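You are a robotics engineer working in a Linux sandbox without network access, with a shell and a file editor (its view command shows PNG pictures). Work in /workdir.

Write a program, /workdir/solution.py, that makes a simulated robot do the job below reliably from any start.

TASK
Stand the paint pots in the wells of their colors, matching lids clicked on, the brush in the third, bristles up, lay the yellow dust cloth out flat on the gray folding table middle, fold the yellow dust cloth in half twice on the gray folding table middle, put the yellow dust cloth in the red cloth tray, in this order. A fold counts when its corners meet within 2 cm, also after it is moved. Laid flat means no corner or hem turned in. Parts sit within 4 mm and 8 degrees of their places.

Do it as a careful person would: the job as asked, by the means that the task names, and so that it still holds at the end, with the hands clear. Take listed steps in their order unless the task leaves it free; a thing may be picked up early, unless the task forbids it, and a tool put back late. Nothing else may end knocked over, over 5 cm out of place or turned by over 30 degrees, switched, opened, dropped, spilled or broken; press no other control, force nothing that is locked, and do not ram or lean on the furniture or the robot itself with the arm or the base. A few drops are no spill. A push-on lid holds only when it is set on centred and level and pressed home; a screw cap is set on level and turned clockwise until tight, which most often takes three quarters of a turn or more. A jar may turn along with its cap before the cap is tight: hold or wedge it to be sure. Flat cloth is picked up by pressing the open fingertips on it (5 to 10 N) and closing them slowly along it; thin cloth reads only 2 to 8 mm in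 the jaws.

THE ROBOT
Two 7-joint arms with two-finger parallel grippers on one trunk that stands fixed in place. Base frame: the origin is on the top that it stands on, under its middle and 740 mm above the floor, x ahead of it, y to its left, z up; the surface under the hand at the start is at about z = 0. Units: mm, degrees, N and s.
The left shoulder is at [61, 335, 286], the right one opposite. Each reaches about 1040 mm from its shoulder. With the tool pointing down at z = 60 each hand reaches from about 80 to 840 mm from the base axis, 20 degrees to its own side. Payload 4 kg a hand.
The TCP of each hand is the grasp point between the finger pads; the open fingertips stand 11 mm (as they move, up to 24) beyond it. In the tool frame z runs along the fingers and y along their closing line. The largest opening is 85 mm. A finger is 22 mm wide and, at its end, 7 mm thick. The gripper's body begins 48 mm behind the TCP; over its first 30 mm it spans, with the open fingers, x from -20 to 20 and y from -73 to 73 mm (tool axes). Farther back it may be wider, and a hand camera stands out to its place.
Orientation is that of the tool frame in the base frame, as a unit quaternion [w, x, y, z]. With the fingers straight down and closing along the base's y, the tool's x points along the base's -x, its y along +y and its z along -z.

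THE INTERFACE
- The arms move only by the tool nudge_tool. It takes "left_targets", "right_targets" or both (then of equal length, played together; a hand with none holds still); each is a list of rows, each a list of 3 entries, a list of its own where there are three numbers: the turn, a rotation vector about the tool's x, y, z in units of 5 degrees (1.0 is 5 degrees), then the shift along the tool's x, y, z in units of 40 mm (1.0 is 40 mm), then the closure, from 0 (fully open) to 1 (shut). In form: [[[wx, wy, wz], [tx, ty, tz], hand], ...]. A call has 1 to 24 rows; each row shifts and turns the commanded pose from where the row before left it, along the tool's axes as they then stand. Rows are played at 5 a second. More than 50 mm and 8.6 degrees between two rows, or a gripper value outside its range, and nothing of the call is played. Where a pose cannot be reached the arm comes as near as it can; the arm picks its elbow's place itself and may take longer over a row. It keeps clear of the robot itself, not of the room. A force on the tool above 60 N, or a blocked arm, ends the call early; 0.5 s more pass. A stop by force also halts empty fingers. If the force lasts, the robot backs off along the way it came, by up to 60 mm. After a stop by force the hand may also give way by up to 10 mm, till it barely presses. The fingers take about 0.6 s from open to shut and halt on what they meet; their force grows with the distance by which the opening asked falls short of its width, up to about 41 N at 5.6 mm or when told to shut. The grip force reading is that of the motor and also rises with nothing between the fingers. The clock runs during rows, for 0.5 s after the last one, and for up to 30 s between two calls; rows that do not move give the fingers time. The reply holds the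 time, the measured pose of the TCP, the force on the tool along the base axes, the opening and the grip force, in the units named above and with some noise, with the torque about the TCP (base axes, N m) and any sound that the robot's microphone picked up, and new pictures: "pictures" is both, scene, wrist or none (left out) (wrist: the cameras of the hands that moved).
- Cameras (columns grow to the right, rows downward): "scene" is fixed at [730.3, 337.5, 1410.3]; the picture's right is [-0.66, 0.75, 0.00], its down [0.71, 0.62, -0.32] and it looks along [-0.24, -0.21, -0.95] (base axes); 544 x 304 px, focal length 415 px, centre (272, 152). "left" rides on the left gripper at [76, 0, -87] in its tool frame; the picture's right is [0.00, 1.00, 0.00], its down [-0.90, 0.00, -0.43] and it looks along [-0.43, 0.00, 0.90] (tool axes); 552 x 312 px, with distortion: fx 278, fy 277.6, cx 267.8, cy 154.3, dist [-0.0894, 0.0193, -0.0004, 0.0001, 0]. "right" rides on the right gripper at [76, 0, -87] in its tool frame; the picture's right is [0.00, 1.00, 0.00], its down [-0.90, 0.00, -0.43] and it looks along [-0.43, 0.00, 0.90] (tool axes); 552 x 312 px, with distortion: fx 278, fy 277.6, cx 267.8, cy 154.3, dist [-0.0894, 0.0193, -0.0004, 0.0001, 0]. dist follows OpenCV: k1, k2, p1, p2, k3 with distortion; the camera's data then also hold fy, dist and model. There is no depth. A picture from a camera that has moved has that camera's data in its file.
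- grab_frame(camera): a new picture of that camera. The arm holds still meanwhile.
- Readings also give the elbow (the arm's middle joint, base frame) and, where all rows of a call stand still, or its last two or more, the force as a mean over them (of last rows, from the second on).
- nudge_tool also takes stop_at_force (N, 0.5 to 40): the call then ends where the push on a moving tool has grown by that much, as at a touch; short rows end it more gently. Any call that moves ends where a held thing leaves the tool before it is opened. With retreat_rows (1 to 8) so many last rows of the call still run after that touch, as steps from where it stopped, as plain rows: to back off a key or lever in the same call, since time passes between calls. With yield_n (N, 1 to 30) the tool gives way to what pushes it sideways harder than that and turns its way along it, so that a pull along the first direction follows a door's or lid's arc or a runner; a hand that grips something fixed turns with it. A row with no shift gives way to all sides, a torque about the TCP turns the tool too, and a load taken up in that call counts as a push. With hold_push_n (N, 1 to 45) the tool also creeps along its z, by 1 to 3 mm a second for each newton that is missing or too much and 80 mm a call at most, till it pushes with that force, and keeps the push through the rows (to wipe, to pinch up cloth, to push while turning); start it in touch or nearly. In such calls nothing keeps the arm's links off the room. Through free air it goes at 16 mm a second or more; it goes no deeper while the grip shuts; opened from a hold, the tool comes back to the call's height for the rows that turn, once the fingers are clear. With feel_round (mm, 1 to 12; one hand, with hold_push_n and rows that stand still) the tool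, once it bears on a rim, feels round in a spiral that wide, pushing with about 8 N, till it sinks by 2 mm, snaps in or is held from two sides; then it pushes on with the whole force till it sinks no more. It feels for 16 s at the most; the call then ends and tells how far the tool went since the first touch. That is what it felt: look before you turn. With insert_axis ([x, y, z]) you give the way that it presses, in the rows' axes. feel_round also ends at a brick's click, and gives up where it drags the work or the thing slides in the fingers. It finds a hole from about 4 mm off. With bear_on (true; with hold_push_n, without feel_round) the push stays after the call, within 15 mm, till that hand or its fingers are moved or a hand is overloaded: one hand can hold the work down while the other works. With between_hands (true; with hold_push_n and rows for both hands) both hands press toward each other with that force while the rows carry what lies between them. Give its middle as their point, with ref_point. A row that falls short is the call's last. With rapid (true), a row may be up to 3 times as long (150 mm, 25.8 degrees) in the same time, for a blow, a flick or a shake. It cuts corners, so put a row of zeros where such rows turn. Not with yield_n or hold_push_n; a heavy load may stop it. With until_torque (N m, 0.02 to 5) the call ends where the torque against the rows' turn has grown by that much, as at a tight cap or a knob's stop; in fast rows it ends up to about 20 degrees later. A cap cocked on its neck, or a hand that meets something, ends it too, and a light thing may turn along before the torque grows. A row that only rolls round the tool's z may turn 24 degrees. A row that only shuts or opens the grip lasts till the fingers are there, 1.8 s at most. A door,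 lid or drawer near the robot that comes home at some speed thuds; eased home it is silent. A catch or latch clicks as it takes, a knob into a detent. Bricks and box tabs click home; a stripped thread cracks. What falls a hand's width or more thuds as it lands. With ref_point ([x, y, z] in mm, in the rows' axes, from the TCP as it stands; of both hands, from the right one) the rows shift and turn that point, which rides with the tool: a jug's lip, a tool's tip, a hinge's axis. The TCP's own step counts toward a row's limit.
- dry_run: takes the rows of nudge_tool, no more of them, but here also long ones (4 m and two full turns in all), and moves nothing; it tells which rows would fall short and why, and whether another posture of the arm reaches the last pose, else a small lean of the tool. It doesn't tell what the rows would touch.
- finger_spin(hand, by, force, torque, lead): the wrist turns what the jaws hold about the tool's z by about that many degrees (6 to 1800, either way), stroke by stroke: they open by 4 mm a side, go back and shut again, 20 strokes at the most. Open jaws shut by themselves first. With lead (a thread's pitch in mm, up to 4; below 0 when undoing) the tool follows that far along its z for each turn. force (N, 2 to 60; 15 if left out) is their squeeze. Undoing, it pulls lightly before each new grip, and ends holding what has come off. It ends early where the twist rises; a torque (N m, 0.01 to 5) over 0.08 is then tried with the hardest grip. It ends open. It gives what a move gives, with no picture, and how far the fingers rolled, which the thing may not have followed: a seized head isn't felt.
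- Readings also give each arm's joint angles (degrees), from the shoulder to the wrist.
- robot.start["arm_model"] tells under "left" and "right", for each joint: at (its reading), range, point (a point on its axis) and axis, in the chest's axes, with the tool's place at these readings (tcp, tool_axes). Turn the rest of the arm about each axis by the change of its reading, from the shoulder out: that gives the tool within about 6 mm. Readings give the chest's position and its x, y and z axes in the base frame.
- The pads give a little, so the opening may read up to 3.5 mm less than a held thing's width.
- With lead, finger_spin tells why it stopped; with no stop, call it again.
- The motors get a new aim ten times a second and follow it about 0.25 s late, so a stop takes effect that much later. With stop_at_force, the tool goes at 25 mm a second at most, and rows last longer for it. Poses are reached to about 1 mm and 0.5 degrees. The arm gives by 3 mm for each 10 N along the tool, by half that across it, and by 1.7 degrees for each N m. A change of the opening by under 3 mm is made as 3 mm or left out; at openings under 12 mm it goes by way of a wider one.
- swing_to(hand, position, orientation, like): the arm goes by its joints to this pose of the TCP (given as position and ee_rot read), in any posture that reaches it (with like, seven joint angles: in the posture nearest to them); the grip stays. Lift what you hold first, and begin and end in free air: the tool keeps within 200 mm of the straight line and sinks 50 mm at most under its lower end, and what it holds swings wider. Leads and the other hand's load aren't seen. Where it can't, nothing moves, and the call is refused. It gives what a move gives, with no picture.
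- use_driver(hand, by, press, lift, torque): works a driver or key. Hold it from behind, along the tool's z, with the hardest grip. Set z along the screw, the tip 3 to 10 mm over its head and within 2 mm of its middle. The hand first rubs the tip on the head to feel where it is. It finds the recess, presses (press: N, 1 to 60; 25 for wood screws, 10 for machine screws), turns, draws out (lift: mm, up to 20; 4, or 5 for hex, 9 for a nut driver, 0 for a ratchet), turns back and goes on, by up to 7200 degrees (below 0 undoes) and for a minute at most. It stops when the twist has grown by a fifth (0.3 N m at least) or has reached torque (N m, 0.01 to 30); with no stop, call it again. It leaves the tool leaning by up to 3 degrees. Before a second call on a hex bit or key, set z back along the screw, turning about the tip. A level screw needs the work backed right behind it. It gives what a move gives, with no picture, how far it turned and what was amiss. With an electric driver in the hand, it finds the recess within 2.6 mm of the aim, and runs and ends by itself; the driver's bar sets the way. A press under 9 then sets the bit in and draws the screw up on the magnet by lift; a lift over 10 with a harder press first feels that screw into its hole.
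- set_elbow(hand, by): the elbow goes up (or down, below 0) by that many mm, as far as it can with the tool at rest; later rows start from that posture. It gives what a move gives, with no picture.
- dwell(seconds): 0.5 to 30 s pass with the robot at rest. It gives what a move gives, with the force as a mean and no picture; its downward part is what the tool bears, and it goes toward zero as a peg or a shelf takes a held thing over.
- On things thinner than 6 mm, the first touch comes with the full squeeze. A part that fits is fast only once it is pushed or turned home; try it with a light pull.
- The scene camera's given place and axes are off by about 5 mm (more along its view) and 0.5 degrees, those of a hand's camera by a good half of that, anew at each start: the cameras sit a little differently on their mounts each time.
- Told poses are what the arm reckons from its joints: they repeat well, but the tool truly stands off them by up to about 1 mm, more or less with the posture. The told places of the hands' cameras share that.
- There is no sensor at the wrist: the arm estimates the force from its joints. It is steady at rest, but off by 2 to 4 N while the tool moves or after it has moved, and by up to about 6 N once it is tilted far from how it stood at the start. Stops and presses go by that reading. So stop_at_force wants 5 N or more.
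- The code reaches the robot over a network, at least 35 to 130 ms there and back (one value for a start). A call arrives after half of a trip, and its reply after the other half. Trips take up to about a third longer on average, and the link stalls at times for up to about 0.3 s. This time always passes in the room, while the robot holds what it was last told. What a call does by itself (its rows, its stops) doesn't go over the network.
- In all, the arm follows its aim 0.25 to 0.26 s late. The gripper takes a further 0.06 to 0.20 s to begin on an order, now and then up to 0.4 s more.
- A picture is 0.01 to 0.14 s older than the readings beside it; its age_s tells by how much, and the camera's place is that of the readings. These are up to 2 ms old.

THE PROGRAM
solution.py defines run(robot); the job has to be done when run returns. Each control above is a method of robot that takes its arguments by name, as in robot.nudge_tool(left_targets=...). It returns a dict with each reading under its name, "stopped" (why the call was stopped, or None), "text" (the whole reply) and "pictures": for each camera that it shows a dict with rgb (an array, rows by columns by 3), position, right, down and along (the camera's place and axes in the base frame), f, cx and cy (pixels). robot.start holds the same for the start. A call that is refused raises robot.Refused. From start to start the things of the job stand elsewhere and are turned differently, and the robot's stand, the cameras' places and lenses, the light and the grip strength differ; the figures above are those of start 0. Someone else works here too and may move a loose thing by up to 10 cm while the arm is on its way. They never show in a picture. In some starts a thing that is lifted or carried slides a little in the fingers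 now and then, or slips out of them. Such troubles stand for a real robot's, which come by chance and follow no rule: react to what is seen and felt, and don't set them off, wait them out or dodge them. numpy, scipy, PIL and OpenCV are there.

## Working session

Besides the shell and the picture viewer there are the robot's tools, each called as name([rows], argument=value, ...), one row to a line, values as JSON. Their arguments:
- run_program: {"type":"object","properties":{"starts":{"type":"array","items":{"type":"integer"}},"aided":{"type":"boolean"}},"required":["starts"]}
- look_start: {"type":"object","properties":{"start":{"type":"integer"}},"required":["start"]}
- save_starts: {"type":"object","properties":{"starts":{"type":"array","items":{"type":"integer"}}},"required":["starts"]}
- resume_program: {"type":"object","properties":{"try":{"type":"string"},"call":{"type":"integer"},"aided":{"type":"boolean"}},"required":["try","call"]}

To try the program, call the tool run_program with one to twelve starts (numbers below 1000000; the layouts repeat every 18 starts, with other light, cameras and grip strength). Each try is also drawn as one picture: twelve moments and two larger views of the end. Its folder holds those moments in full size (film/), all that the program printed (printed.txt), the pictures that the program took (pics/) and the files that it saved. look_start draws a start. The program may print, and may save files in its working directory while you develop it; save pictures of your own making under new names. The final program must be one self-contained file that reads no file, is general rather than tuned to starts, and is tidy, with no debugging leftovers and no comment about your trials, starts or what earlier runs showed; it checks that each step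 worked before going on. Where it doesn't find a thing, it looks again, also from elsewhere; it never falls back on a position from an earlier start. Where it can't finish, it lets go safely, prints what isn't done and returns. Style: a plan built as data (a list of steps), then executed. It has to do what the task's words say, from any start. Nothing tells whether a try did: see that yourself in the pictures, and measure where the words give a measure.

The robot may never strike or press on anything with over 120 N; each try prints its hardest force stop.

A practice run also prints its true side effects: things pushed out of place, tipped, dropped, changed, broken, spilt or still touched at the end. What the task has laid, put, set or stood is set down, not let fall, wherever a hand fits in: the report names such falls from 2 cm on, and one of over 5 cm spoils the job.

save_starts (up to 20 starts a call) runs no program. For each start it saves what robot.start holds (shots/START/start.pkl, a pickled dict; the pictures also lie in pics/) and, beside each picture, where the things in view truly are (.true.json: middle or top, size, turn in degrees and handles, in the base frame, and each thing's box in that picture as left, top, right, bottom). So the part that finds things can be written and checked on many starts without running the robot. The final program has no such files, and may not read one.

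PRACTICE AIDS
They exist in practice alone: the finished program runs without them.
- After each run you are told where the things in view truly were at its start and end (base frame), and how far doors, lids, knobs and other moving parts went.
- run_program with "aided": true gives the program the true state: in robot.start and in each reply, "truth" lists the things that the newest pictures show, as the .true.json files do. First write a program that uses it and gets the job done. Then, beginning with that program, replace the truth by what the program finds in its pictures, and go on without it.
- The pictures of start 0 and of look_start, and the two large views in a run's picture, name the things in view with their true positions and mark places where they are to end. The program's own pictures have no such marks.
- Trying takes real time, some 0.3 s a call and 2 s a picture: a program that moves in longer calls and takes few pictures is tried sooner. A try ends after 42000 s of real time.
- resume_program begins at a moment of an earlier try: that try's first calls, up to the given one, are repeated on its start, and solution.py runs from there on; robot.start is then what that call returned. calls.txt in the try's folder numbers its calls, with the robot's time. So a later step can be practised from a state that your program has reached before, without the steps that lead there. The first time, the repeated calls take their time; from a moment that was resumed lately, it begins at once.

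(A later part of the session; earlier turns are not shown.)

View /workdir/v/a.png

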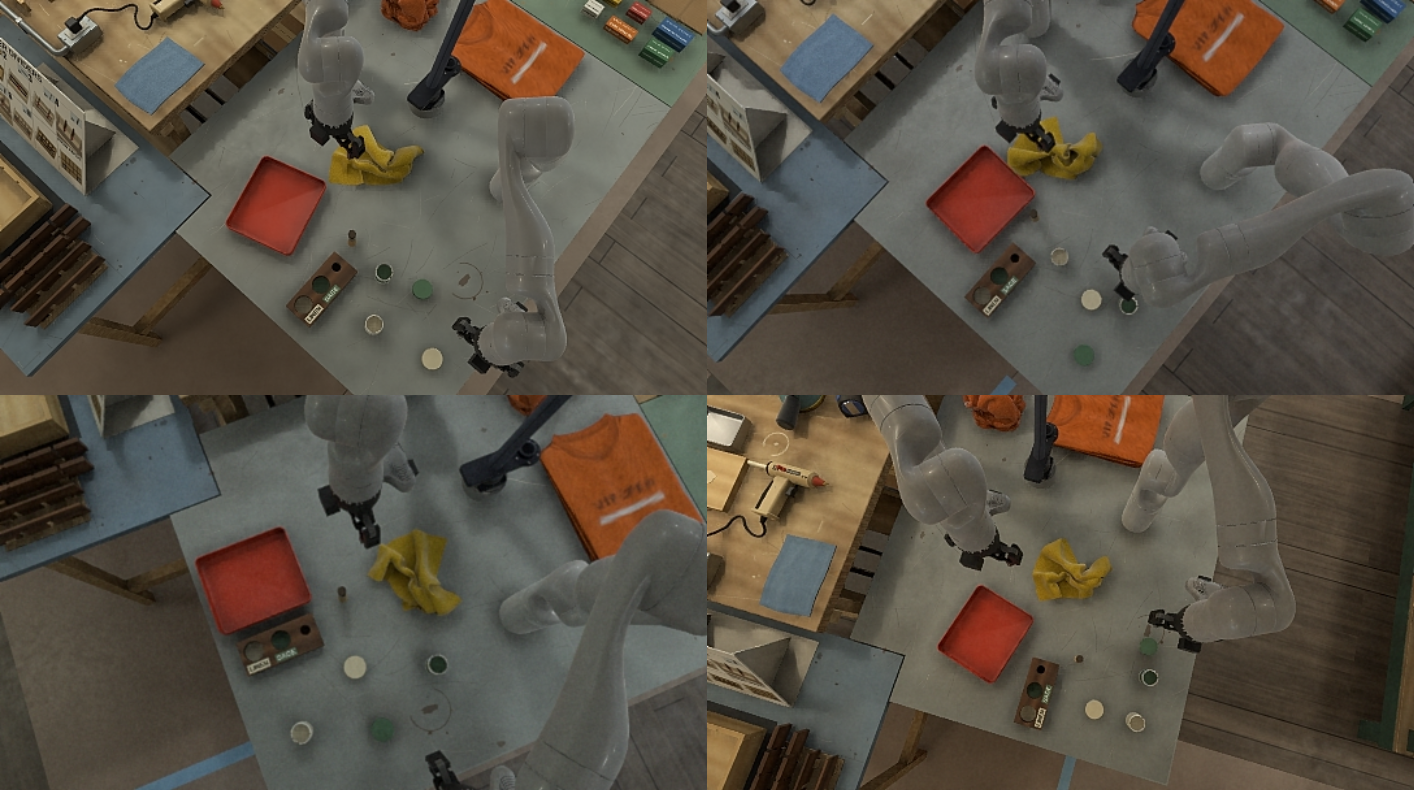

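```bash
cd /workdir && cat src/x6.py | cut -c1-220
```

```text
def tray_blocks(t):
    P = rectangle(t['centre'][:2], t['yaw'], 220, 190)
    return [block(P[i], P[i - 1], 3, 30) for i in range(4)]
def fold_hold(Q, i, opening, inset, height=2, upright=12, **kw):
    Q = np.roll(Q, -i, 0); a, b = (Q[0] + Q[1]) / 2, (Q[2] + Q[3]) / 2; u = unit(b - a)
    length = (apart(Q[0], Q[1]) + apart(Q[2], Q[3])) / 2
    return Hold([Grip(a + u * inset, bearing(u) + 90, opening, height=height, upright=upright), Grip(b - u * inset, bearing(u) + 90, opening, height=height, upright=upright)],
                apart(a, b) - 2 * inset - 2, length / 2 - opening / 2, inset, **kw)
def longside(Q): return int(apart(Q[1], Q[2]) > apart(Q[0], Q[1]))
def corner_hold(C, i, j, side, other, opening, **kw):
    c = C.mean(0); grips = [Grip(C[k] + unit(unit(C[k-1] - C[k]) + unit(C[(k+1) % 4] - C[k])) * opening / 2, bearing(unit(C[k-1] - C[k]) + unit(C[(k+1) % 4] - C[k])), opening, 20) for k in (i, j)]
    lead = opening / 2 * 0.707
    return Hold(grips, side - 2 * lead - 2, other - lead - opening / 4, lead, bearing(c - (C[i] + C[j]) / 2), **kw)
def edge_grips(Q, d, inset, height, roll=25):
    u = unit(Q[1] - Q[0]); e = across(u); e *= np.sign((Q.mean(0) - Q[0]) @ e); op = d + 10
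    return [Grip(p + e * (d - op / 2), bearing(e), op, 0, height, roll=roll, upright=6) for p in (Q[0] + u * inset, Q[1] - u * inset)]
def s_hold(Q, d, z):
    g = edge_grips(Q, d, 14, 2.5); D = 270 - d; h = 22
    return Hold(g, apart(g[0].xy, g[1].xy) - 1, D, 14, g[0].heading, flip=True, release=(z, 0), lies=(d, 135 - d),
                profile=np.array([(0, D + 18), (70, D - 22), (D / 2 + 58, D / 2), (D + 2, 64), (h + 130, 76), (h + d + 42, 60), (h + d + 12, 38), (h + d, 0)]))

def rigid(b, T, mid, tray):
    L = b.left; P = PartHandler(b); hc = mid + (400, 34)
    parts = {n: Part(n, w, h, g, np.array(T[n]['centre'][:2])) for n, w, h, g in (('green paint pot', 44, 50, 24), ('cream paint pot', 44, 50, 24), ('green pot lid', 51, 13, 2.5), ('cream pot lid', 51, 13, 2.5), ('stubby
    fixed = tray_blocks(tray) + [block(hc + (-58, 0), hc + (58, 0), 48, 22)]
    heap = [block(*[T['yellow dust cloth']['centre'][:2]] * 2, 110, 55)]
    b.things = lambda: fixed + [p.block for p in parts.values()]
    def shot(tag):
        t = truth(b, 'left', tag); SHOTS[-1]['pose'] = L.pose.copy()
        for n, p in parts.items():
            if n in t: p.xy = np.array(t[n]['centre'][:2])
        return t
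    b.travel({L: view_pose((500, 260), 450, 0), b.right: b.rest_pose(b.right)}); shot('survey')
    b.travel({L: view_pose((540, 150), 400, 0)}); shot('survey')
    for yaw, tilt, h in ((-100, 20, 230), (-10, 25, 220), (80, 20, 230), (10, 5, 220)):
        b.travel({L: view_pose(hc, h, yaw, tilt)}); shot('holder')
    for n, dx, rim, floor in (('green paint pot', -5, 22, 4), ('cream paint pot', 61, 22, 4), ('green pot lid', -5, 54, 44), ('cream pot lid', 61, 54, 44), ('stubby touch-up brush', -65, 22, 4)):
        p = parts[n]; goal = hc + (dx, -8.2); log('PART', n)
        for attempt in range(3):
            others = fixed + heap + [q.block for q in parts.values() if q is not p and apart(q.xy, goal) > 10]
            pick, place, lean = P.holds(p, goal, rim, 0, others); log('HOLD', pick, place, lean)
            was = p.xy.copy(); low = p.held_at(p.xy, 0, pick, lean, 85)
            b.travel({L: moved(low, dz=max(105, p.height + 35) - p.grip)}); shot('hover ' + n)
            if apart(was, p.xy) < 10: break
        low = p.held_at(p.xy, 0, pick, lean, 26)
        b.play(Path(L).to(moved(low, dz=p.height - p.grip + 14))); shot('near ' + n)
        b.play(Path(L).to(low, speed=70).wait(1)); shot('around ' + n)
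        b.play(Path(L).grip(p.width - (7 if 'lid' in n else 3.5), 2).wait(2)); shot('grip ' + n)
        hover = moved(p.held_at(goal, rim + 12, place, lean), opening=L.aim[6])
        P.carry(p, hover, rim + 12, others); t = shot('held ' + n); log('TRUE', t.get(n))
        b.play(Path(L).to(moved(hover, dz=floor - rim - 15), speed=25), stop_at_force=6)
        foot = lambda: L.pose[2] - hover[2] + rim + 12
        log('FOOT', n, round(foot(), 1))
        if foot() > (52.5 if 'lid' in n else floor + 8):
            b.play(Path(L).wait(3), hold_push_n=10, feel_round=5); log('FOOT felt', round(foot(), 1))
        if 'lid' in n:
            for f in (20, 32, 45):
                b.heard = ''; b.play(Path(L).wait(8), hold_push_n=f); log('FOOT push', f, round(foot(), 1), 'click' in b.heard)
                if 'click' in b.heard: break
            b.play(Path(L).to(moved(L.pose, opening=L.aim[6]), rows=2))
        shot('set ' + n)
        b.play(Path(L).grip(p.width + 14, 2).wait(1).up(max(60, p.height - p.grip + 20), speed=120)); t = shot('left ' + n); log('TRUE', t.get(n)); p.foot = floor

def run(robot):
    b = Body(robot); L, R = b.hands
    T = {t['name']: t for t in robot.start['truth']}
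    C = np.array(T['yellow dust cloth']['own_corners'])[:, :2]
    mid = np.array(T['pot holder']['centre'][:2]) - (400, 34); tray = T['red cloth tray']; tc = np.array(tray['centre'][:2])
    edge = mid[1] + 450; b.table = table_top(edge)
    V = [12, 28, 48, 46, 84, 64, 120, 138, 156, 174, 192, 210].index(START)
    d2, zrel, end, style = (44, 52)[V % 2], (14, 24)[V // 2 % 2], -1 if V % 3 == 2 else 1, V // 6
    depth, th, thr = (24, 32)[V % 2 ^ V // 2 % 2], (65, 80)[V // 3 % 2], (25, 38)[V // 2 % 2 ^ V // 6]
    log('VARIANT d', d2, 'z', zrel, 'end', end, 'style', style, 'depth', depth, 'th', th, thr)
    rigid(b, T, mid, tray)
    b.things = lambda: tray_blocks(tray) + [block(mid + (395, 26), mid + (461, 26), 27, 60), block(mid + (335, 26), mid + (335, 26), 12, 97), block(mid + (345, 34), mid + (455, 34), 45, 22)]
    H = ClothHandler(b, mid)
    def see(hand, tag):
        for cam in (hand.side, 'scene', b.other(hand).side):
            c = truth(b, cam, tag).get('yellow dust cloth')
            if c: see.C = np.array(c['own_corners']); return np.array(c['own_corners'])[:, :2], np.array(c['corners'])[:, :2]
    def look(tag, at, hand=L, yaw=None, h=330):
        yaw = (50 if hand is L else -20) if yaw is None else yaw
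        b.travel({hand: view_pose(at + heading(yaw) * -30, h, yaw), b.other(hand): b.rest_pose(b.other(hand))})
        return see(hand, tag)
    def do(hold, tag, opening=44, **kw):
        p = H.plan(hold, **kw)
        if not p: log('NO PLAN', tag); return None
        cost, taken, flights, shape = p
        log('PLAN', tag, round(cost, 1), 'cpu', 0, shape.round().tolist(), 'out', H.outside(shape).round(2), {h.side: w[-1].round().tolist() for h, (g, w) in taken.items()})
        H.pinch(taken, flights); log('GRIP', tag, [h.opening for h in taken]); H.fly(flights); H.let_go(list(taken), opening)
        return shape
    def result(tag, f):
        C = see.C; D = (C - C.mean(0))[:, :2]
        log('RES', tag, 'spread', round(max(np.linalg.norm(p - q) for p in C for q in C)), 'along', (D @ f).round(), 'side', (D @ across(f)).round(), 'z', C[:, 2])
    f1 = lambda Q: fold_hold(Q, longside(Q), 40, 12, release=(18, -35), bias=2)
    b.travel({L: b.rest_pose(L), R: b.rest_pose(R)}); C, Q = see(L, 'heap')
    def only(hold, centres, courses):
        length, width = sum(hold.lies), hold.width
        return (np.array([(0, *(np.array(c) + heading(a) * (length / 2 - hold.lies[1])), a) for c in centres for a in courses]), np.array([rectangle(c, a, length, width) for c in centres for a in courses]))
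    hold = corner_hold(C, 3, 2, 270, 330, 40, release=(18, 0), after=lambda Q: H.ease(f1(Q).grips))
    rows, shapes = H.landings(hold); k = abs(wrap(rows[:, 3], 180)) < 50
    shape = do(hold, 'drape1', landings=(rows[k], shapes[k]))
    C, Q = see(L, 'flat1')
    if V in (0, 5):
        at = C[3] + unit(C.mean(0) - C[3]) * 22; low = tip_pose(at, 3, 0)
        b.travel({R: moved(low, dz=60)}); b.play(Path(R).to(low, speed=100)); b.play(Path(R).wait(12), hold_push_n=15); b.play(Path(R).up(130)); C, Q = see(R, 'pressed')
    u = unit(C[3] + C[2] - C[0] - C[1]); F = np.array([C[0], C[1], C[1] + u * 329, C[0] + u * 329])
    if min(apart(C[0], C[3]), apart(C[1], C[2])) < 300: F = np.array([C[3] - u * 325, C[2] - u * 325, C[2] + u * 4, C[3] + u * 4])
    shape = do(f1(F), 'fold1', landings=only(f1(F), [(290, 30), (290, 70)], [0]))
    if shape is None: return
    C, Q = see(L, 'fold1'); log('RES fold1', (C[3] - C[0]).round(), (C[2] - C[1]).round())
    K = sorted([(C[0] + C[3]) / 2, (C[1] + C[2]) / 2], key=lambda p: -end * p[1]); w = unit(across(K[1] - K[0])); w *= np.sign((Q.mean(0) - K[0]) @ w)
    far = [0, 3] if apart(C[0], K[1]) < 50 else [1, 2]
    wide = min(166, ((Q - K[0]) @ w).max()); S = np.array([K[0], K[0] + w * wide, K[1] + w * wide, K[1]])
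    for attempt in range(2):
        hold = s_hold(S, d2, zrel); rows, shapes = H.landings(hold); k = abs(wrap(rows[:, 3] - hold.body)) < 40
        p = H.plan(hold, (rows[k], shapes[k]))
        if not p: log('NO PLAN fold2'); return
        cost, taken, fl, shape = p; hands = list(taken); e = unit(shape[0] - shape[3])
        log('PLAN', 'fold2', round(cost, 1), 'cpu', 0, shape.round().tolist(), 'e', e, {h.side: k[-1].round().tolist() for h, k in fl.items()})
        H.pinch(taken, fl); log('GRIP fold2', [h.opening for h in hands]); [truth(b, h.side, 'fold2c') for h in hands]
        if attempt or min(h.opening for h in hands) > 4 or isinstance(robot.start, dict) and 'Fake' in str(type(robot)): break
        p = Path(*hands).to(*[moved(tip_pose(g.held, 7, fl[h][0, 3], h.aim[4:6], 0)) for h, (g, _) in taken.items()], speed=60)
        b.play(p.to(*[moved(fl[h][0], dz=5) for h in hands], rows=5).up(60)); see(L, 'back'); d2 += 8
    part = lambda i, j: [fl[h][i:j] for h in hands]
    b.play(Path(*hands).through(part(1, 2), 130).through(part(2, 7), 190).wait(4))
    b.play(Path(*hands).through(part(7, 10), 140).wait(1).through(part(10, 11), 110).wait(1))
    C, Q = see(L, 'fold2l'); truth(b, 'right', 'fold2l')
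    corner = [h for h in hands if taken[h][0] is hold.grips[0]][0]; inward = unit(tip_of(fl[b.other(corner)][-1]) - tip_of(fl[corner][-1]))[:2]
    fix = C[far].mean(0) + e * d2 + inward * 14 - tip_of(fl[corner][-1])[:2]; log('FIX', fix @ e, fix @ inward, (C[far[0]] - C[far[1]]))
    fix = np.clip(fix, -25, 25)
    for h in hands: fl[h][11:, :2] += fix
    b.play(Path(*hands).through(part(11, 13), 100).through(part(13, 14), 60).wait(1)); [truth(b, h.side, 'fold2h') for h in hands]
    b.play(Path(*hands).to(*[moved(h.aim, -e * 27, opening=58) for h in hands], rows=4).wait(2)); [truth(b, h.side, 'fold2o') for h in hands]
    b.play(Path(*hands).up(40, speed=110).up(70))
    C, Q = look('fold2', shape.mean(0)); result('fold2', -e)
    # to the edge
    def stack(C, Q):
        S = np.median(C, 0); i = int(np.argmin([apart(q, S) for q in Q])); K = Q[i - 2]
        return S, unit(S - K), np.sign(across(S - K) @ (Q[i - 1] - Q[i - 3])) * np.sign(apart(Q[i], Q[i - 1]) - apart(Q[i], Q[i - 3]))
    S, g, chir = stack(C, Q); phi = 120; turn = wrap(phi - bearing(g))
    goal = np.array([400, edge + depth * .866 + 13]); back, op = ((104, 80), (70, 56))[style]
    ways = []
    for yaw in L.yaws(S, bearing(g) + 90 * (1 - style)):
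        for bow in (0, 50, 100):
            for lean in (0, -8, 8):
                p0, p1 = S - g * back, goal - heading(phi) * back
                ways.append([tip_pose(p0 + (p1 - p0) * f + (bow * k, 0), z, yaw + turn * t, heading(yaw + turn * t) * lean, op) for f, k, t, z in ((0, 0, 0, 130), (0, 0, 0, 7), (.3, .8, .45, 7), (.65, 1, .9, 7), (1, 0, 1
    ways = np.array(ways); cost = b.rate({L: ways[:, :-1]}) + ways[:, -1, 0]; way = ways[np.argmin(cost), :-1]; log('PLAN drag', round(cost.min(), 1), 'cpu', 0, rectangle(goal - heading(phi) * 106, phi + 39, 165, 135).ro
    b.travel({L: way[0]}); b.play(Path(L).to(moved(way[1], dz=22)).to(way[1], speed=50)); b.play(Path(L).wait(5), hold_push_n=9)
    p = Path(L).through([way[2:] + (L.aim - way[1]) * np.eye(7)[2]], 90); R_ = p.rows[L]
    for i in range(0, len(R_) - 1, 24):
        q = Path(L); q.rows[L] += [r + (L.aim - R_[i]) * np.eye(7)[2] for r in R_[i + 1:i + 25]]; b.play(q, hold_push_n=9); truth(b, 'left', 'drag')
    b.play(Path(L).up(30, speed=80).up(70))
    C, Q = look('edge', goal - heading(phi) * 50, L, 30, 250); result('edge', heading(phi))
    S, g, _ = stack(C, Q); log('EDGE over', S[1] - edge, 'bearing', bearing(g)); phi = bearing(g)
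    at = S - g * depth; short = edge + 11 * abs(g[0]) + 4 - at[1]
    if short > 0: at = at + g * short / g[1]
    D = 213 - apart(at, S); options = []
    for k in range(4):
        a = tray['yaw'] + 90 * k; course = phi + wrap(a + chir * 39.3 - phi); f = heading(course); slack = np.array([(214, 184), (184, 214)][k % 2]) - (165, 135); end_ = tc + f * (D - 106.5) - spun((slack / 2 - np.minimu
        for side in (-90, 90):
            for la, tr in itertools.product((20, 32, 44), (thr, 25, 16)):
                prof = [(10, D + 125, la), (10, D + 50, la), (42, D + 2, la), (D / 2 + 52, D / 2 + 4, (la + tr) / 2), (D + 18, 38, tr), (D + 36, 12, tr)]
                keys = [tip_pose(at, 4, phi + side, -g * th), tip_pose(at - g * 5, 50, phi + side, -g * (th - 15)), tip_pose(at - g * 50, 160, phi + side, -g * 40), tip_pose(at - g * 110, D + 125, phi + side, -g * 20)]
                keys += [tip_pose(end_ + f * (x - D - 36), z, course + side, -f * l) for x, z, l in prof]
                options.append((keys, f, abs(la - 30) / 20 + (thr - tr) / 2, rectangle(tc, a, 165, 135)))
    cost = b.rate({L: np.array([o[0] for o in options])}) + [o[2] for o in options]; keys, f, _, shape = options[np.argmin(cost)]; keys = np.array(keys)
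    log('PLAN tray', round(cost.min(), 1), 'cpu', 0, shape.round().tolist(), keys[0], keys[-1])
    log('PLAN parts', 0, [{k: round(float(v[0])) for k, v in Rehearsal(L, [o[0]], b.blocks()).parts.items() if v[0] > 1} for o in options[::3]]) if 'Fake' in str(type(robot)) and cost.min() > 50 else 0
    if cost.min() > 400: return
    near = moved(keys[0], g * 55, opening=70)
    b.travel({L: moved(near, dz=135)}); b.play(Path(L).to(near)); truth(b, 'left', 'traya')
    b.play(Path(L).to(moved(keys[0], opening=70), speed=70).wait(1)); truth(b, 'left', 'trayb')
    b.play(Path(L).grip(14, 4).grip(0).wait(2)); log('GRIP tray', L.opening); truth(b, 'left', 'trayc')
    b.play(Path(L).through([keys[1:3]], 110).through([keys[3:5]], 190).through([keys[5:6]], 120).wait(5)); truth(b, 'right', 'hang'); truth(b, 'scene', 'hang')
    b.play(Path(L).through([keys[6:8]], 130).through([keys[8:]], 80).wait(1)); log('GRIP tray', L.opening); truth(b, 'left', 'trayh')
    A = axes_of(L.aim); up = A[:, 1] * np.sign(A[2, 1]); p = moved(L.aim, opening=32); p[:3] += up * 14
    b.play(Path(L).to(p, rows=3).wait(2)); truth(b, 'left', 'trayo')
    p = p.copy(); p[:3] -= A[:, 2] * 45
    b.play(Path(L).to(p, speed=70).up(90))
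    truth(b, 'left', 'trayl')
    C, Q = look('tray', tc, R); result('tray', f)
```

```bash
cd /workdir && for r in 012 013; do for d in runs/${r}_start*; do echo "== $d"; grep -v "^\[\|^     " $d/log.txt | grep -i "scoop\|CLOTH\|fold" | cut -c1-170 | tail -12; done; done | head -190
```

```text
== runs/012_start12
CLOTH fold2o [[195, -99, 3], [207, -102, 3], [208, -106, 2], [296, 45, 10]] open 0.27 top 29.0
CLOTH fold2 [[195, -99, 3], [207, -102, 3], [208, -106, 2], [296, 45, 10]] open 0.27 top 29.0
RES fold2 spread 176 along [  33.   36.   40. -110.] side [-32. -20. -19.  70.]
CLOTH traya [[195, -98, 3], [207, -101, 3], [208, -105, 2], [296, 45, 16]] open 0.27 top 25.0
CLOTH traya [[195, -98, 3], [207, -102, 3], [208, -105, 2], [296, 45, 16]] open 0.27 top 25.0
CLOTH trayb [[195, -94, 2], [209, -103, 3], [209, -109, 1], [296, 33, 24]] open 0.25 top 36.0
CLOTH trayb [[195, -94, 2], [209, -103, 3], [209, -109, 1], [296, 33, 24]] open 0.25 top 36.0
CLOTH trayc [[198, -91, 3], [212, -100, 3], [212, -106, 1], [296, 29, 47]] open 0.22 top 61.0
CLOTH trayc [[198, -91, 3], [212, -100, 3], [212, -106, 1], [296, 29, 47]] open 0.22 top 61.0
CLOTH trayh [[529, -139, 5], [547, -142, 6], [556, -144, 5], [515, -85, 17]] open 0.24 top 53.0
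CLOTH trayh [[529, -139, 5], [547, -142, 6], [556, -144, 5], [515, -85, 17]] open 0.24 top 53.0
CLOTH tray [[527, -142, 5], [546, -145, 6], [555, -147, 5], [510, -105, 5]] open 0.28 top 39.0
== runs/012_start120
CLOTH fold2o [[212, -90, 27], [207, -100, 5], [207, -104, 4], [296, 47, 9]] open 0.26 top 30.0
CLOTH fold2 [[209, -106, 3], [207, -100, 3], [207, -104, 1], [296, 47, 9]] open 0.26 top 24.0
RES fold2 spread 176 along [  40.   34.   38. -112.] side [-21. -23. -23.  68.]
CLOTH traya [[209, -106, 3], [207, -99, 3], [207, -103, 1], [296, 47, 17]] open 0.26 top 23.0
CLOTH traya [[209, -106, 3], [207, -99, 3], [207, -103, 1], [296, 47, 17]] open 0.26 top 23.0
CLOTH trayb [[202, -105, 5], [203, -103, 3], [202, -107, 1], [298, 28, 37]] open 0.24 top 37.0
CLOTH trayb [[202, -105, 5], [203, -103, 3], [202, -107, 1], [298, 28, 37]] open 0.24 top 37.0
CLOTH trayc [[202, -104, 5], [203, -103, 3], [204, -111, 2], [299, 24, 56]] open 0.24 top 57.0
CLOTH trayc [[202, -104, 5], [203, -103, 3], [204, -111, 2], [299, 23, 56]] open 0.24 top 57.0
CLOTH trayh [[522, -150, 7], [522, -148, 5], [536, -135, 5], [508, -85, 23]] open 0.23 top 53.0
CLOTH trayh [[522, -150, 7], [522, -148, 5], [536, -135, 5], [508, -87, 24]] open 0.23 top 53.0
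CLOTH tray [[524, -151, 7], [522, -149, 5], [536, -135, 5], [503, -104, 6]] open 0.26 top 43.0
== runs/012_start138
CLOTH fold2o [[211, -91, 27], [206, -101, 4], [207, -106, 2], [318, 55, 1]] open 0.28 top 35.0
CLOTH fold2 [[209, -111, 16], [206, -101, 3], [207, -106, 2], [329, 43, 13]] open 0.28 top 33.0
RES fold2 spread 195 along [  42.   32.   37. -111.] side [-29. -32. -31.  92.]
CLOTH traya [[208, -111, 16], [206, -101, 3], [207, -105, 2], [329, 42, 15]] open 0.27 top 33.0
CLOTH traya [[208, -111, 16], [206, -101, 3], [207, -105, 2], [329, 42, 15]] open 0.27 top 33.0
CLOTH trayb [[203, -111, 13], [206, -112, 3], [207, -118, 2], [325, 28, 21]] open 0.25 top 43.0
CLOTH trayb [[203, -111, 13], [206, -112, 3], [207, -118, 2], [325, 28, 20]] open 0.25 top 43.0
CLOTH trayc [[200, -105, 15], [203, -107, 4], [205, -115, 2], [323, 28, 42]] open 0.25 top 63.0
CLOTH trayc [[200, -105, 15], [203, -107, 4], [205, -115, 2], [323, 28, 42]] open 0.25 top 63.0
CLOTH trayh [[522, -154, 9], [529, -148, 8], [530, -158, 5], [594, 23, 41]] open 0.25 top 62.0
CLOTH trayh [[522, -154, 9], [529, -148, 8], [530, -158, 5], [594, 23, 41]] open 0.25 top 62.0
CLOTH tray [[523, -155, 14], [529, -148, 8], [530, -158, 5], [592, 37, 11]] open 0.29 top 42.0
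== runs/012_start156
CLOTH fold2o [[219, -77, 39], [207, -104, 5], [208, -107, 4], [219, -71, 35]] open 0.28 top 39.0
CLOTH fold2 [[212, -103, 18], [207, -104, 2], [208, -107, 1], [213, -90, 23]] open 0.28 top 25.0
RES fold2 spread 18 along [  2.   3.   6. -11.] side [ 2. -3. -2.  3.]
CLOTH traya [[212, -103, 18], [207, -104, 2], [208, -107, 1], [213, -90, 23]] open 0.28 top 25.0
CLOTH traya [[212, -103, 18], [207, -104, 2], [208, -107, 1], [213, -90, 23]] open 0.28 top 25.0
CLOTH trayb [[206, -103, 17], [196, -101, 3], [197, -104, 2], [205, -84, 22]] open 0.23 top 30.0
CLOTH trayb [[206, -103, 17], [196, -101, 3], [197, -104, 2], [205, -84, 22]] open 0.23 top 30.0
CLOTH trayc [[210, -102, 16], [195, -100, 3], [196, -103, 2], [207, -80, 23]] open 0.23 top 50.0
CLOTH trayc [[210, -102, 16], [195, -100, 3], [196, -103, 2], [207, -80, 23]] open 0.23 top 50.0
CLOTH trayh [[535, -149, 15], [530, -149, 5], [513, -130, 6], [526, -130, 24]] open 0.22 top 47.0
CLOTH trayh [[534, -149, 15], [530, -149, 5], [513, -130, 6], [525, -129, 24]] open 0.22 top 47.0
CLOTH tray [[536, -150, 15], [532, -150, 5], [514, -131, 6], [526, -131, 24]] open 0.28 top 24.0
== runs/012_start174
GRIP fold2 [1.9, 1.9]
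CLOTH fold2h [[219, -79, 20], [203, -91, 5], [204, -100, 5], [312, 58, 1]] open 0.27 top 38.0
CLOTH fold2h [[219, -79, 20], [203, -91, 5], [204, -100, 5], [312, 58, 1]] open 0.27 top 38.0
CLOTH fold2o [[208, -96, 5], [202, -90, 3], [204, -100, 2], [314, 59, 1]] open 0.28 top 37.0
CLOTH fold2o [[208, -96, 5], [202, -90, 3], [204, -100, 2], [314, 59, 1]] open 0.28 top 37.0
CLOTH fold2 [[208, -96, 5], [202, -90, 3], [204, -100, 2], [324, 55, 1]] open 0.28 top 34.0
RES fold2 spread 196 along [  39.   33.   43. -115.] side [-26. -32. -30.  87.]
CLOTH traya [[208, -96, 5], [202, -91, 3], [204, -100, 2], [327, 52, 1]] open 0.28 top 35.0
CLOTH trayb [[211, -94, 5], [205, -89, 3], [206, -98, 2], [334, 48, 1]] open 0.26 top 30.0
CLOTH trayc [[215, -92, 5], [208, -87, 3], [210, -96, 2], [337, 52, 32]] open 0.26 top 43.0
CLOTH trayh [[531, -128, 11], [542, -140, 5], [519, -131, 10], [594, 37, 5]] open 0.25 top 42.0
CLOTH tray [[530, -129, 11], [541, -140, 5], [518, -132, 10], [589, 48, 5]] open 0.27 top 38.0
== runs/012_start192
GRIP fold2 [2.8, 2.4]
CLOTH fold2h [[209, -78, 22], [207, -99, 5], [209, -106, 4], [308, 49, 15]] open 0.26 top 36.0
CLOTH fold2h [[209, -78, 22], [207, -99, 5], [209, -106, 4], [308, 49, 15]] open 0.26 top 36.0
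CLOTH fold2o [[212, -68, 20], [207, -99, 5], [209, -106, 4], [308, 49, 14]] open 0.26 top 33.0
CLOTH fold2o [[212, -68, 20], [207, -99, 5], [209, -106, 4], [308, 49, 14]] open 0.26 top 33.0
CLOTH fold2 [[207, -109, 21], [207, -99, 3], [209, -106, 2], [308, 49, 13]] open 0.27 top 32.0
RES fold2 spread 188 along [  43.   33.   40. -115.] side [-26. -26. -24.  76.]
CLOTH traya [[207, -109, 20], [207, -99, 3], [209, -106, 2], [311, 43, 27]] open 0.27 top 34.0
CLOTH trayb [[210, -109, 20], [210, -98, 3], [211, -105, 2], [314, 43, 27]] open 0.25 top 35.0
CLOTH trayc [[216, -110, 18], [215, -96, 3], [217, -103, 2], [310, 44, 44]] open 0.25 top 44.0
CLOTH trayh [[541, -139, 14], [543, -135, 5], [534, -117, 5], [571, 33, 29]] open 0.25 top 42.0
CLOTH tray [[540, -139, 15], [542, -135, 5], [533, -117, 5], [569, 30, 23]] open 0.25 top 47.0
== runs/012_start210
GRIP fold2 [6.0, 6.8]
CLOTH fold2h [[207, -60, 21], [207, -104, 5], [209, -106, 4], [215, -62, 18]] open 0.24 top 38.0
CLOTH fold2h [[207, -60, 21], [207, -104, 5], [209, -106, 4], [215, -62, 18]] open 0.24 top 38.0
CLOTH fold2o [[216, -57, 28], [207, -104, 5], [209, -107, 4], [220, -58, 26]] open 0.25 top 30.0
CLOTH fold2o [[216, -57, 28], [207, -104, 5], [209, -107, 4], [220, -58, 26]] open 0.25 top 30.0
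CLOTH fold2 [[210, -112, 15], [207, -104, 3], [209, -107, 2], [214, -97, 19]] open 0.26 top 24.0
RES fold2 spread 16 along [ 7. -1.  2. -8.] side [-0. -3. -1.  4.]
CLOTH traya [[210, -112, 14], [207, -104, 3], [209, -107, 2], [214, -97, 19]] open 0.26 top 24.0
CLOTH trayb [[214, -110, 15], [212, -103, 3], [213, -106, 1], [218, -96, 18]] open 0.24 top 28.0
CLOTH trayc [[216, -111, 14], [213, -103, 3], [214, -106, 1], [219, -96, 19]] open 0.24 top 43.0
CLOTH trayh [[581, -155, 42], [558, -160, 29], [576, -139, 5], [544, -146, 21]] open 0.26 top 42.0
CLOTH tray [[580, -155, 42], [558, -160, 29], [576, -139, 5], [544, -146, 20]] open 0.27 top 42.0
== runs/012_start28
CLOTH fold2o [[208, -93, 22], [209, -99, 3], [208, -103, 1], [308, 58, 1]] open 0.27 top 32.0
CLOTH fold2 [[207, -102, 19], [209, -99, 3], [208, -103, 1], [314, 54, 1]] open 0.27 top 32.0
RES fold2 spread 189 along [  39.   36.   40. -116.] side [-28. -26. -27.  80.]
CLOTH traya [[206, -100, 19], [208, -98, 3], [208, -103, 1], [314, 54, 1]] open 0.27 top 31.0
CLOTH traya [[206, -100, 19], [208, -98, 3], [208, -103, 1], [314, 54, 1]] open 0.27 top 31.0
CLOTH trayb [[212, -103, 19], [213, -108, 4], [212, -114, 2], [314, 46, 1]] open 0.26 top 32.0
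CLOTH trayb [[212, -103, 19], [213, -108, 4], [212, -114, 2], [314, 46, 1]] open 0.26 top 32.0
CLOTH trayc [[213, -96, 19], [211, -104, 4], [211, -111, 3], [313, 28, 6]] open 0.25 top 55.0
CLOTH trayc [[213, -96, 19], [211, -104, 4], [211, -111, 3], [313, 29, 7]] open 0.25 top 55.0
CLOTH trayh [[513, -217, 21], [534, -207, 7], [504, -212, 8], [596, -72, 5]] open 0.24 top 52.0
CLOTH trayh [[514, -218, 20], [535, -207, 7], [504, -212, 8], [596, -72, 5]] open 0.24 top 52.0
CLOTH tray [[514, -219, 17], [535, -208, 7], [504, -212, 9], [589, -42, 8]] open 0.27 top 32.0
== runs/012_start46
GRIP fold2 [1.9, 2.4]
CLOTH fold2h [[214, -81, 28], [207, -99, 6], [207, -103, 4], [297, 33, 31]] open 0.25 top 33.0
CLOTH fold2h [[214, -81, 28], [207, -99, 6], [207, -103, 4], [297, 33, 31]] open 0.25 top 33.0
CLOTH fold2o [[204, -99, 5], [207, -99, 3], [207, -103, 1], [296, 35, 30]] open 0.26 top 30.0
CLOTH fold2o [[204, -99, 5], [207, -99, 3], [207, -103, 1], [296, 35, 30]] open 0.26 top 30.0
CLOTH fold2 [[204, -99, 5], [207, -99, 3], [207, -103, 1], [300, 31, 31]] open 0.26 top 31.0
RES fold2 spread 163 along [ 31.  31.  35. -98.] side [-26. -23. -23.  71.]
CLOTH traya [[204, -99, 5], [207, -99, 3], [207, -103, 1], [302, 29, 32]] open 0.26 top 32.0
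CLOTH trayb [[205, -97, 4], [208, -97, 3], [208, -101, 1], [303, 18, 41]] open 0.24 top 41.0
CLOTH trayc [[207, -97, 4], [209, -98, 3], [209, -101, 1], [298, 26, 41]] open 0.24 top 41.0
CLOTH trayh [[548, -232, 40], [556, -231, 40], [568, -229, 31], [523, -219, 6]] open 0.25 top 41.0
CLOTH tray [[548, -232, 40], [556, -231, 40], [568, -229, 31], [523, -219, 6]] open 0.26 top 40.0
== runs/012_start48
CLOTH fold2o [[209, -61, 28], [208, -105, 7], [210, -108, 6], [210, -56, 23]] open 0.27 top 34.0
CLOTH fold2 [[215, -87, 6], [210, -109, 3], [209, -109, 1], [303, -49, 22]] open 0.21 top 60.0
RES fold2 spread 112 along [ -2.  20.  20. -39.] side [-19. -24. -25.  69.]
CLOTH traya [[212, -81, 6], [209, -107, 3], [207, -106, 1], [302, -51, 12]] open 0.21 top 37.0
CLOTH traya [[212, -81, 6], [209, -107, 3], [207, -106, 1], [302, -51, 12]] open 0.21 top 37.0
CLOTH trayb [[222, -77, 6], [216, -115, 3], [214, -115, 1], [301, -55, 8]] open 0.18 top 40.0
CLOTH trayb [[222, -77, 6], [216, -115, 3], [214, -115, 1], [301, -55, 8]] open 0.18 top 40.0
CLOTH trayc [[220, -64, 12], [211, -114, 3], [209, -114, 1], [299, -52, 16]] open 0.18 top 56.0
CLOTH trayc [[220, -64, 12], [211, -114, 3], [209, -114, 1], [299, -52, 16]] open 0.18 top 56.0
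CLOTH trayh [[512, -59, 13], [521, -112, 7], [512, -109, 5], [589, -36, 28]] open 0.16 top 54.0
CLOTH trayh [[512, -59, 13], [520, -112, 7], [512, -109, 5], [589, -36, 28]] open 0.16 top 54.0
CLOTH tray [[501, -60, 18], [524, -116, 5], [515, -113, 5], [591, -31, 31]] open 0.2 top 44.0
== runs/012_start64
GRIP fold2 [4.8, 2.3]
CLOTH fold2h [[212, -55, 25], [183, -77, 5], [179, -82, 4], [207, -55, 22]] open 0.26 top 42.0
CLOTH fold2h [[212, -55, 25], [183, -77, 5], [179, -82, 4], [207, -55, 22]] open 0.26 top 42.0
CLOTH fold2o [[232, -62, 39], [183, -77, 5], [179, -81, 4], [233, -61, 37]] open 0.27 top 39.0
CLOTH fold2o [[233, -62, 39], [183, -77, 5], [179, -81, 4], [233, -61, 37]] open 0.27 top 39.0
CLOTH fold2 [[226, -117, 12], [183, -77, 5], [179, -81, 4], [224, -95, 21]] open 0.28 top 23.0
RES fold2 spread 59 along [ 24. -15. -11.   2.] side [ 23. -20. -24.  21.]
CLOTH traya [[226, -117, 12], [183, -77, 5], [179, -81, 4], [224, -95, 21]] open 0.28 top 23.0
CLOTH trayb [[223, -117, 11], [181, -75, 5], [177, -80, 4], [222, -94, 21]] open 0.27 top 24.0
CLOTH trayc [[223, -118, 9], [181, -76, 5], [177, -80, 4], [222, -94, 21]] open 0.27 top 42.0
CLOTH trayh [[595, -229, 58], [479, -165, 17], [469, -105, 13], [532, -214, 18]] open 0.29 top 58.0
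CLOTH tray [[595, -225, 58], [480, -167, 14], [469, -104, 10], [532, -216, 16]] open 0.3 top 58.0
== runs/012_start84
GRIP fold2 [2.0, 2.4]
CLOTH fold2h [[210, -71, 25], [207, -93, 5], [209, -99, 4], [205, -63, 9]] open 0.27 top 38.0
CLOTH fold2h [[210, -71, 25], [207, -93, 5], [209, -99, 4], [205, -63, 9]] open 0.27 top 38.0
CLOTH fold2o [[194, -94, 2], [207, -93, 3], [208, -99, 2], [200, -59, 7]] open 0.28 top 25.0
CLOTH fold2o [[194, -94, 2], [207, -93, 3], [208, -99, 2], [200, -59, 7]] open 0.28 top 25.0
CLOTH fold2 [[194, -94, 2], [207, -93, 3], [208, -99, 2], [200, -59, 7]] open 0.28 top 25.0
RES fold2 spread 41 along [  8.   7.  13. -27.] side [-8.  5.  6. -3.]
CLOTH traya [[194, -94, 2], [207, -93, 3], [208, -99, 2], [200, -59, 7]] open 0.27 top 23.0
CLOTH trayb [[195, -94, 2], [207, -93, 3], [209, -99, 3], [201, -59, 8]] open 0.26 top 22.0
CLOTH trayc [[201, -94, 2], [213, -93, 3], [214, -99, 2], [205, -59, 8]] open 0.26 top 40.0
CLOTH trayh [[544, -126, 10], [572, -140, 17], [561, -136, 6], [515, -112, 17]] open 0.25 top 47.0
CLOTH tray [[543, -126, 11], [572, -140, 17], [561, -136, 7], [523, -121, 5]] open 0.27 top 41.0
== runs/013_start12
CLOTH drag [[395, 570, 4], [394, 569, -6], [409, 584, -13], [396, 568, 3]] open 0.27 top 23.0
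CLOTH drag [[404, 588, -2], [403, 586, -13], [417, 597, -22], [405, 585, -2]] open 0.27 top 25.0
CLOTH edge [[404, 584, -12], [402, 580, -23], [417, 589, -34], [405, 581, -13]] open 0.27 top 23.0
CLOTH traya [[404, 584, -12], [402, 580, -23], [417, 589, -34], [405, 581, -13]] open 0.27 top 23.0
CLOTH trayb [[404, 584, -12], [403, 580, -23], [417, 588, -34], [405, 582, -12]] open 0.27 top 23.0
CLOTH trayc [[405, 588, 20], [411, 557, 4], [430, 560, 0], [407, 585, 16]] open 0.27 top 23.0
CLOTH hang [[704, -89, 265], [715, -105, 235], [723, -90, 230], [704, -91, 260]] open 0.12 top 265.0
CLOTH hang [[704, -89, 265], [715, -105, 235], [723, -90, 230], [704, -91, 260]] open 0.12 top 265.0
CLOTH trayh [[507, -16, 43], [513, -31, 14], [520, -16, 8], [505, -17, 40]] open 0.26 top 43.0
CLOTH trayo [[508, -18, 46], [512, -31, 13], [522, -11, 8], [507, -18, 44]] open 0.26 top 46.0
CLOTH trayl [[491, -11, 20], [491, -20, 5], [487, 3, 5], [490, -10, 18]] open 0.28 top 26.0
CLOTH tray [[491, -11, 20], [491, -20, 5], [487, 3, 5], [490, -10, 18]] open 0.28 top 26.0
== runs/013_start120
CLOTH drag [[391, 536, 12], [385, 540, 1], [404, 552, 3], [389, 533, 12]] open 0.26 top 23.0
CLOTH drag [[403, 586, 9], [397, 584, -19], [415, 602, 0], [400, 584, 10]] open 0.26 top 23.0
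CLOTH edge [[397, 583, -10], [395, 579, -26], [411, 586, -33], [397, 582, -11]] open 0.26 top 23.0
CLOTH traya [[397, 583, -10], [395, 579, -26], [411, 586, -33], [397, 582, -11]] open 0.26 top 23.0
CLOTH trayb [[397, 583, -10], [397, 576, -26], [411, 585, -33], [397, 581, -11]] open 0.26 top 23.0
CLOTH trayc [[399, 588, 21], [407, 556, -24], [421, 559, 2], [399, 587, 18]] open 0.26 top 23.0
CLOTH hang [[703, -89, 264], [703, -103, 207], [722, -94, 229], [701, -90, 262]] open 0.11 top 264.0
CLOTH hang [[703, -89, 264], [703, -103, 207], [722, -94, 229], [701, -90, 262]] open 0.11 top 264.0
CLOTH trayh [[508, -15, 46], [512, -13, 5], [523, -19, 9], [506, -16, 44]] open 0.25 top 46.0
CLOTH trayo [[505, -19, 47], [514, -10, 5], [522, -10, 12], [504, -21, 46]] open 0.26 top 47.0
CLOTH trayl [[492, -11, 23], [509, -8, 6], [489, -1, 5], [489, -12, 22]] open 0.27 top 28.0
CLOTH tray [[492, -11, 23], [509, -8, 6], [489, -1, 5], [489, -12, 22]] open 0.27 top 28.0
== runs/013_start138
CLOTH drag [[379, 580, -37], [323, 573, -10], [457, 570, -49], [414, 471, 2]] open 0.3 top 34.0
CLOTH drag [[391, 580, -54], [330, 568, -38], [462, 570, -66], [420, 490, 2]] open 0.26 top 35.0
CLOTH edge [[388, 569, -62], [330, 568, -40], [466, 551, -72], [418, 490, 3]] open 0.25 top 31.0
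CLOTH traya [[388, 569, -62], [330, 568, -40], [466, 551, -72], [418, 490, 3]] open 0.25 top 31.0
CLOTH trayb [[388, 569, -62], [330, 568, -40], [466, 551, -72], [418, 490, 3]] open 0.25 top 31.0
CLOTH trayc [[389, 570, -56], [331, 568, -40], [466, 551, -72], [418, 490, 3]] open 0.24 top 30.0
CLOTH hang [[387, 569, -61], [331, 568, -40], [467, 551, -73], [418, 490, 3]] open 0.24 top 30.0
```

```bash
cd /workdir && ls old; for d in runs/024_start*; do echo "== $d"; grep "^EV" $d/log.txt | grep -B4 -A1 "SPREAD" | cut -c1-200 | grep -v "^--\|EV stow\|drag" | head -12; done
```

```text
src_016
src_018
src_019
src_020
src_022
src_023
src_025
== runs/024_start19
== runs/024_start20
EV 205 see [280,169,272,170] worst 10 | n20 open 0.51 top 19 z [2,3,1,1] 03:4 12:11
EV 241 pat  
EV 246 see [279,172,274,164] worst 9 | n21 open 0.52 top 14 z [2,3,1,1] 03:3 12:11
EV 268 gather [5.9 3.9] lr o54 cost 5 at [192 160] c-45 | n23 open 0.44 top 42 z [2,3,1,1] 03:2 12:18
EV 276 glide [3.9, 3.5] | n24 open 0.26 top 33 z [1,1,2,3] SPREAD 34 T[0, 1] OB,IT,OT-IB [[30,-11],[-2,1],[1,-4]]
EV 290 see [184,146,170,143] worst 8 | n25 open 0.28 top 23 z [1,1,2,3] SPREAD 34 T[0, 1] OB,IT,OT-IB [[30,-11],[-2,1],[1,-4]]
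EV 300 see [179,144,169,142] worst 9 | n27 open 0.28 top 23 z [1,1,2,3] SPREAD 34 T[0, 1] OB,IT,OT-IB [[30,-11],[-2,1],[1,-4]]
EV CAP
== runs/024_start27
== runs/024_start28
EV 158 see [276,170,275,169] worst 5 | n17 open 0.52 top 14 z [2,3,1,1] 03:2 12:5
EV 194 pat  
EV 199 see [276,167,276,166] worst 4 | n18 open 0.52 top 6 z [2,3,1,1] 03:2 12:5
EV 227 gather [3.6 4.8] rl o85 cost 2 at [268  70] c60 | n20 open 0.37 top 57 z [2,3,1,1] 03:6 12:9
EV 233 glide [3.6, 4.8] | n21 open 0.23 top 44 z [1,1,2,7] SPREAD 16 T[0, 1] OB,IT,OT-IB [[8,-4],[-7,0],[6,-2]]
EV 251 see [169,138,171,149] worst 6 | n23 open 0.27 top 24 z [1,2,2,8] SPREAD 16 T[0, 1] OB,IT,OT-IB [[8,-4],[-7,0],[4,0]]
== runs/024_start30
EV 166 see [276,170,275,168] worst 5 | n17 open 0.52 top 14 z [2,3,1,1] 03:2 12:3
EV 202 pat  
EV 207 see [276,167,274,166] worst 4 | n18 open 0.52 top 7 z [2,3,1,1] 03:2 12:3
EV 227 gather [7.2 3.5] lr o54 cost 1 at [270 102] c-75 | n20 open 0.45 top 39 z [2,3,1,1] 03:4 12:5
EV 234 glide [4.9, 3.5] | n21 open 0.26 top 33 z [1,3,4,5] SPREAD 15 T[0, 1] OB,IT,OT-IB [[11,2],[-3,-3],[2,-7]]
EV 247 see [171,144,170,143] worst 3 | n23 open 0.27 top 17 z [1,3,4,5] SPREAD 15 T[0, 1] OB,IT,OT-IB [[11,2],[-3,-3],[1,-7]]
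EV 274 see [170,137,173,146] worst 4 | n26 open 0.27 top 17 z [1,3,4,5] SPREAD 15 T[0, 1]
EV 290 see [169,139,172,147] worst 4 | n27 open 0.27 top 17 z [0,1,3,3] SPREAD 15 T[0, 1]
EV CAP
== runs/024_start32
== runs/024_start35
EV 161 see [277,170,273,168] worst 5 | n17 open 0.51 top 14 z [2,3,1,1] 03:4 12:3
EV 198 pat  
EV 203 see [276,167,274,165] worst 3 | n18 open 0.52 top 5 z [2,3,1,1] 03:4 12:4
EV 228 gather [4.9 6.8] rl o85 cost 2 at [270  70] c60 | n20 open 0.38 top 56 z [3,3,1,1] 03:4 12:5
EV 235 glide [4.9, 6.8] | n21 open 0.24 top 44 z [1,1,2,4] SPREAD 18 T[0, 1] OB,IT,OT-IB [[14,-5],[-3,1],[-1,3]]
EV 253 see [168,129,173,142] worst 4 | n23 open 0.26 top 29 z [1,1,2,4] SPREAD 19 T[0, 1] OB,IT,OT-IB [[15,-4],[-3,1],[-2,3]]
EV 281 see [166,126,133,140] worst 28 | n25 open 0.22 top 41 z [4,12,11,14] SPREAD 21 T[0, 1]
== runs/024_start37
== runs/024_start38
== runs/024_start45
== runs/024_start46
EV 148 see [276,170,273,169] worst 5 | n17 open 0.52 top 13 z [2,3,1,1] 03:4 12:5
EV 184 pat  
EV 189 see [276,167,273,165] worst 4 | n18 open 0.52 top 5 z [2,3,1,1] 03:3 12:5
EV 210 gather [5.3 6. ] lr o54 cost 1 at [270 100] c-75 | n20 open 0.44 top 40 z [2,3,1,1] 03:6 12:6
EV 217 glide [4.8, 5.5] | n21 open 0.26 top 31 z [1,2,4,5] SPREAD 15 T[0, 1] OB,IT,OT-IB [[11,4],[-3,-2],[3,-3]]
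EV 233 see [169,143,166,142] worst 2 | n23 open 0.27 top 15 z [1,2,4,5] SPREAD 15 T[0, 1] OB,IT,OT-IB [[11,4],[-2,-1],[3,-3]]
== runs/024_start48
```

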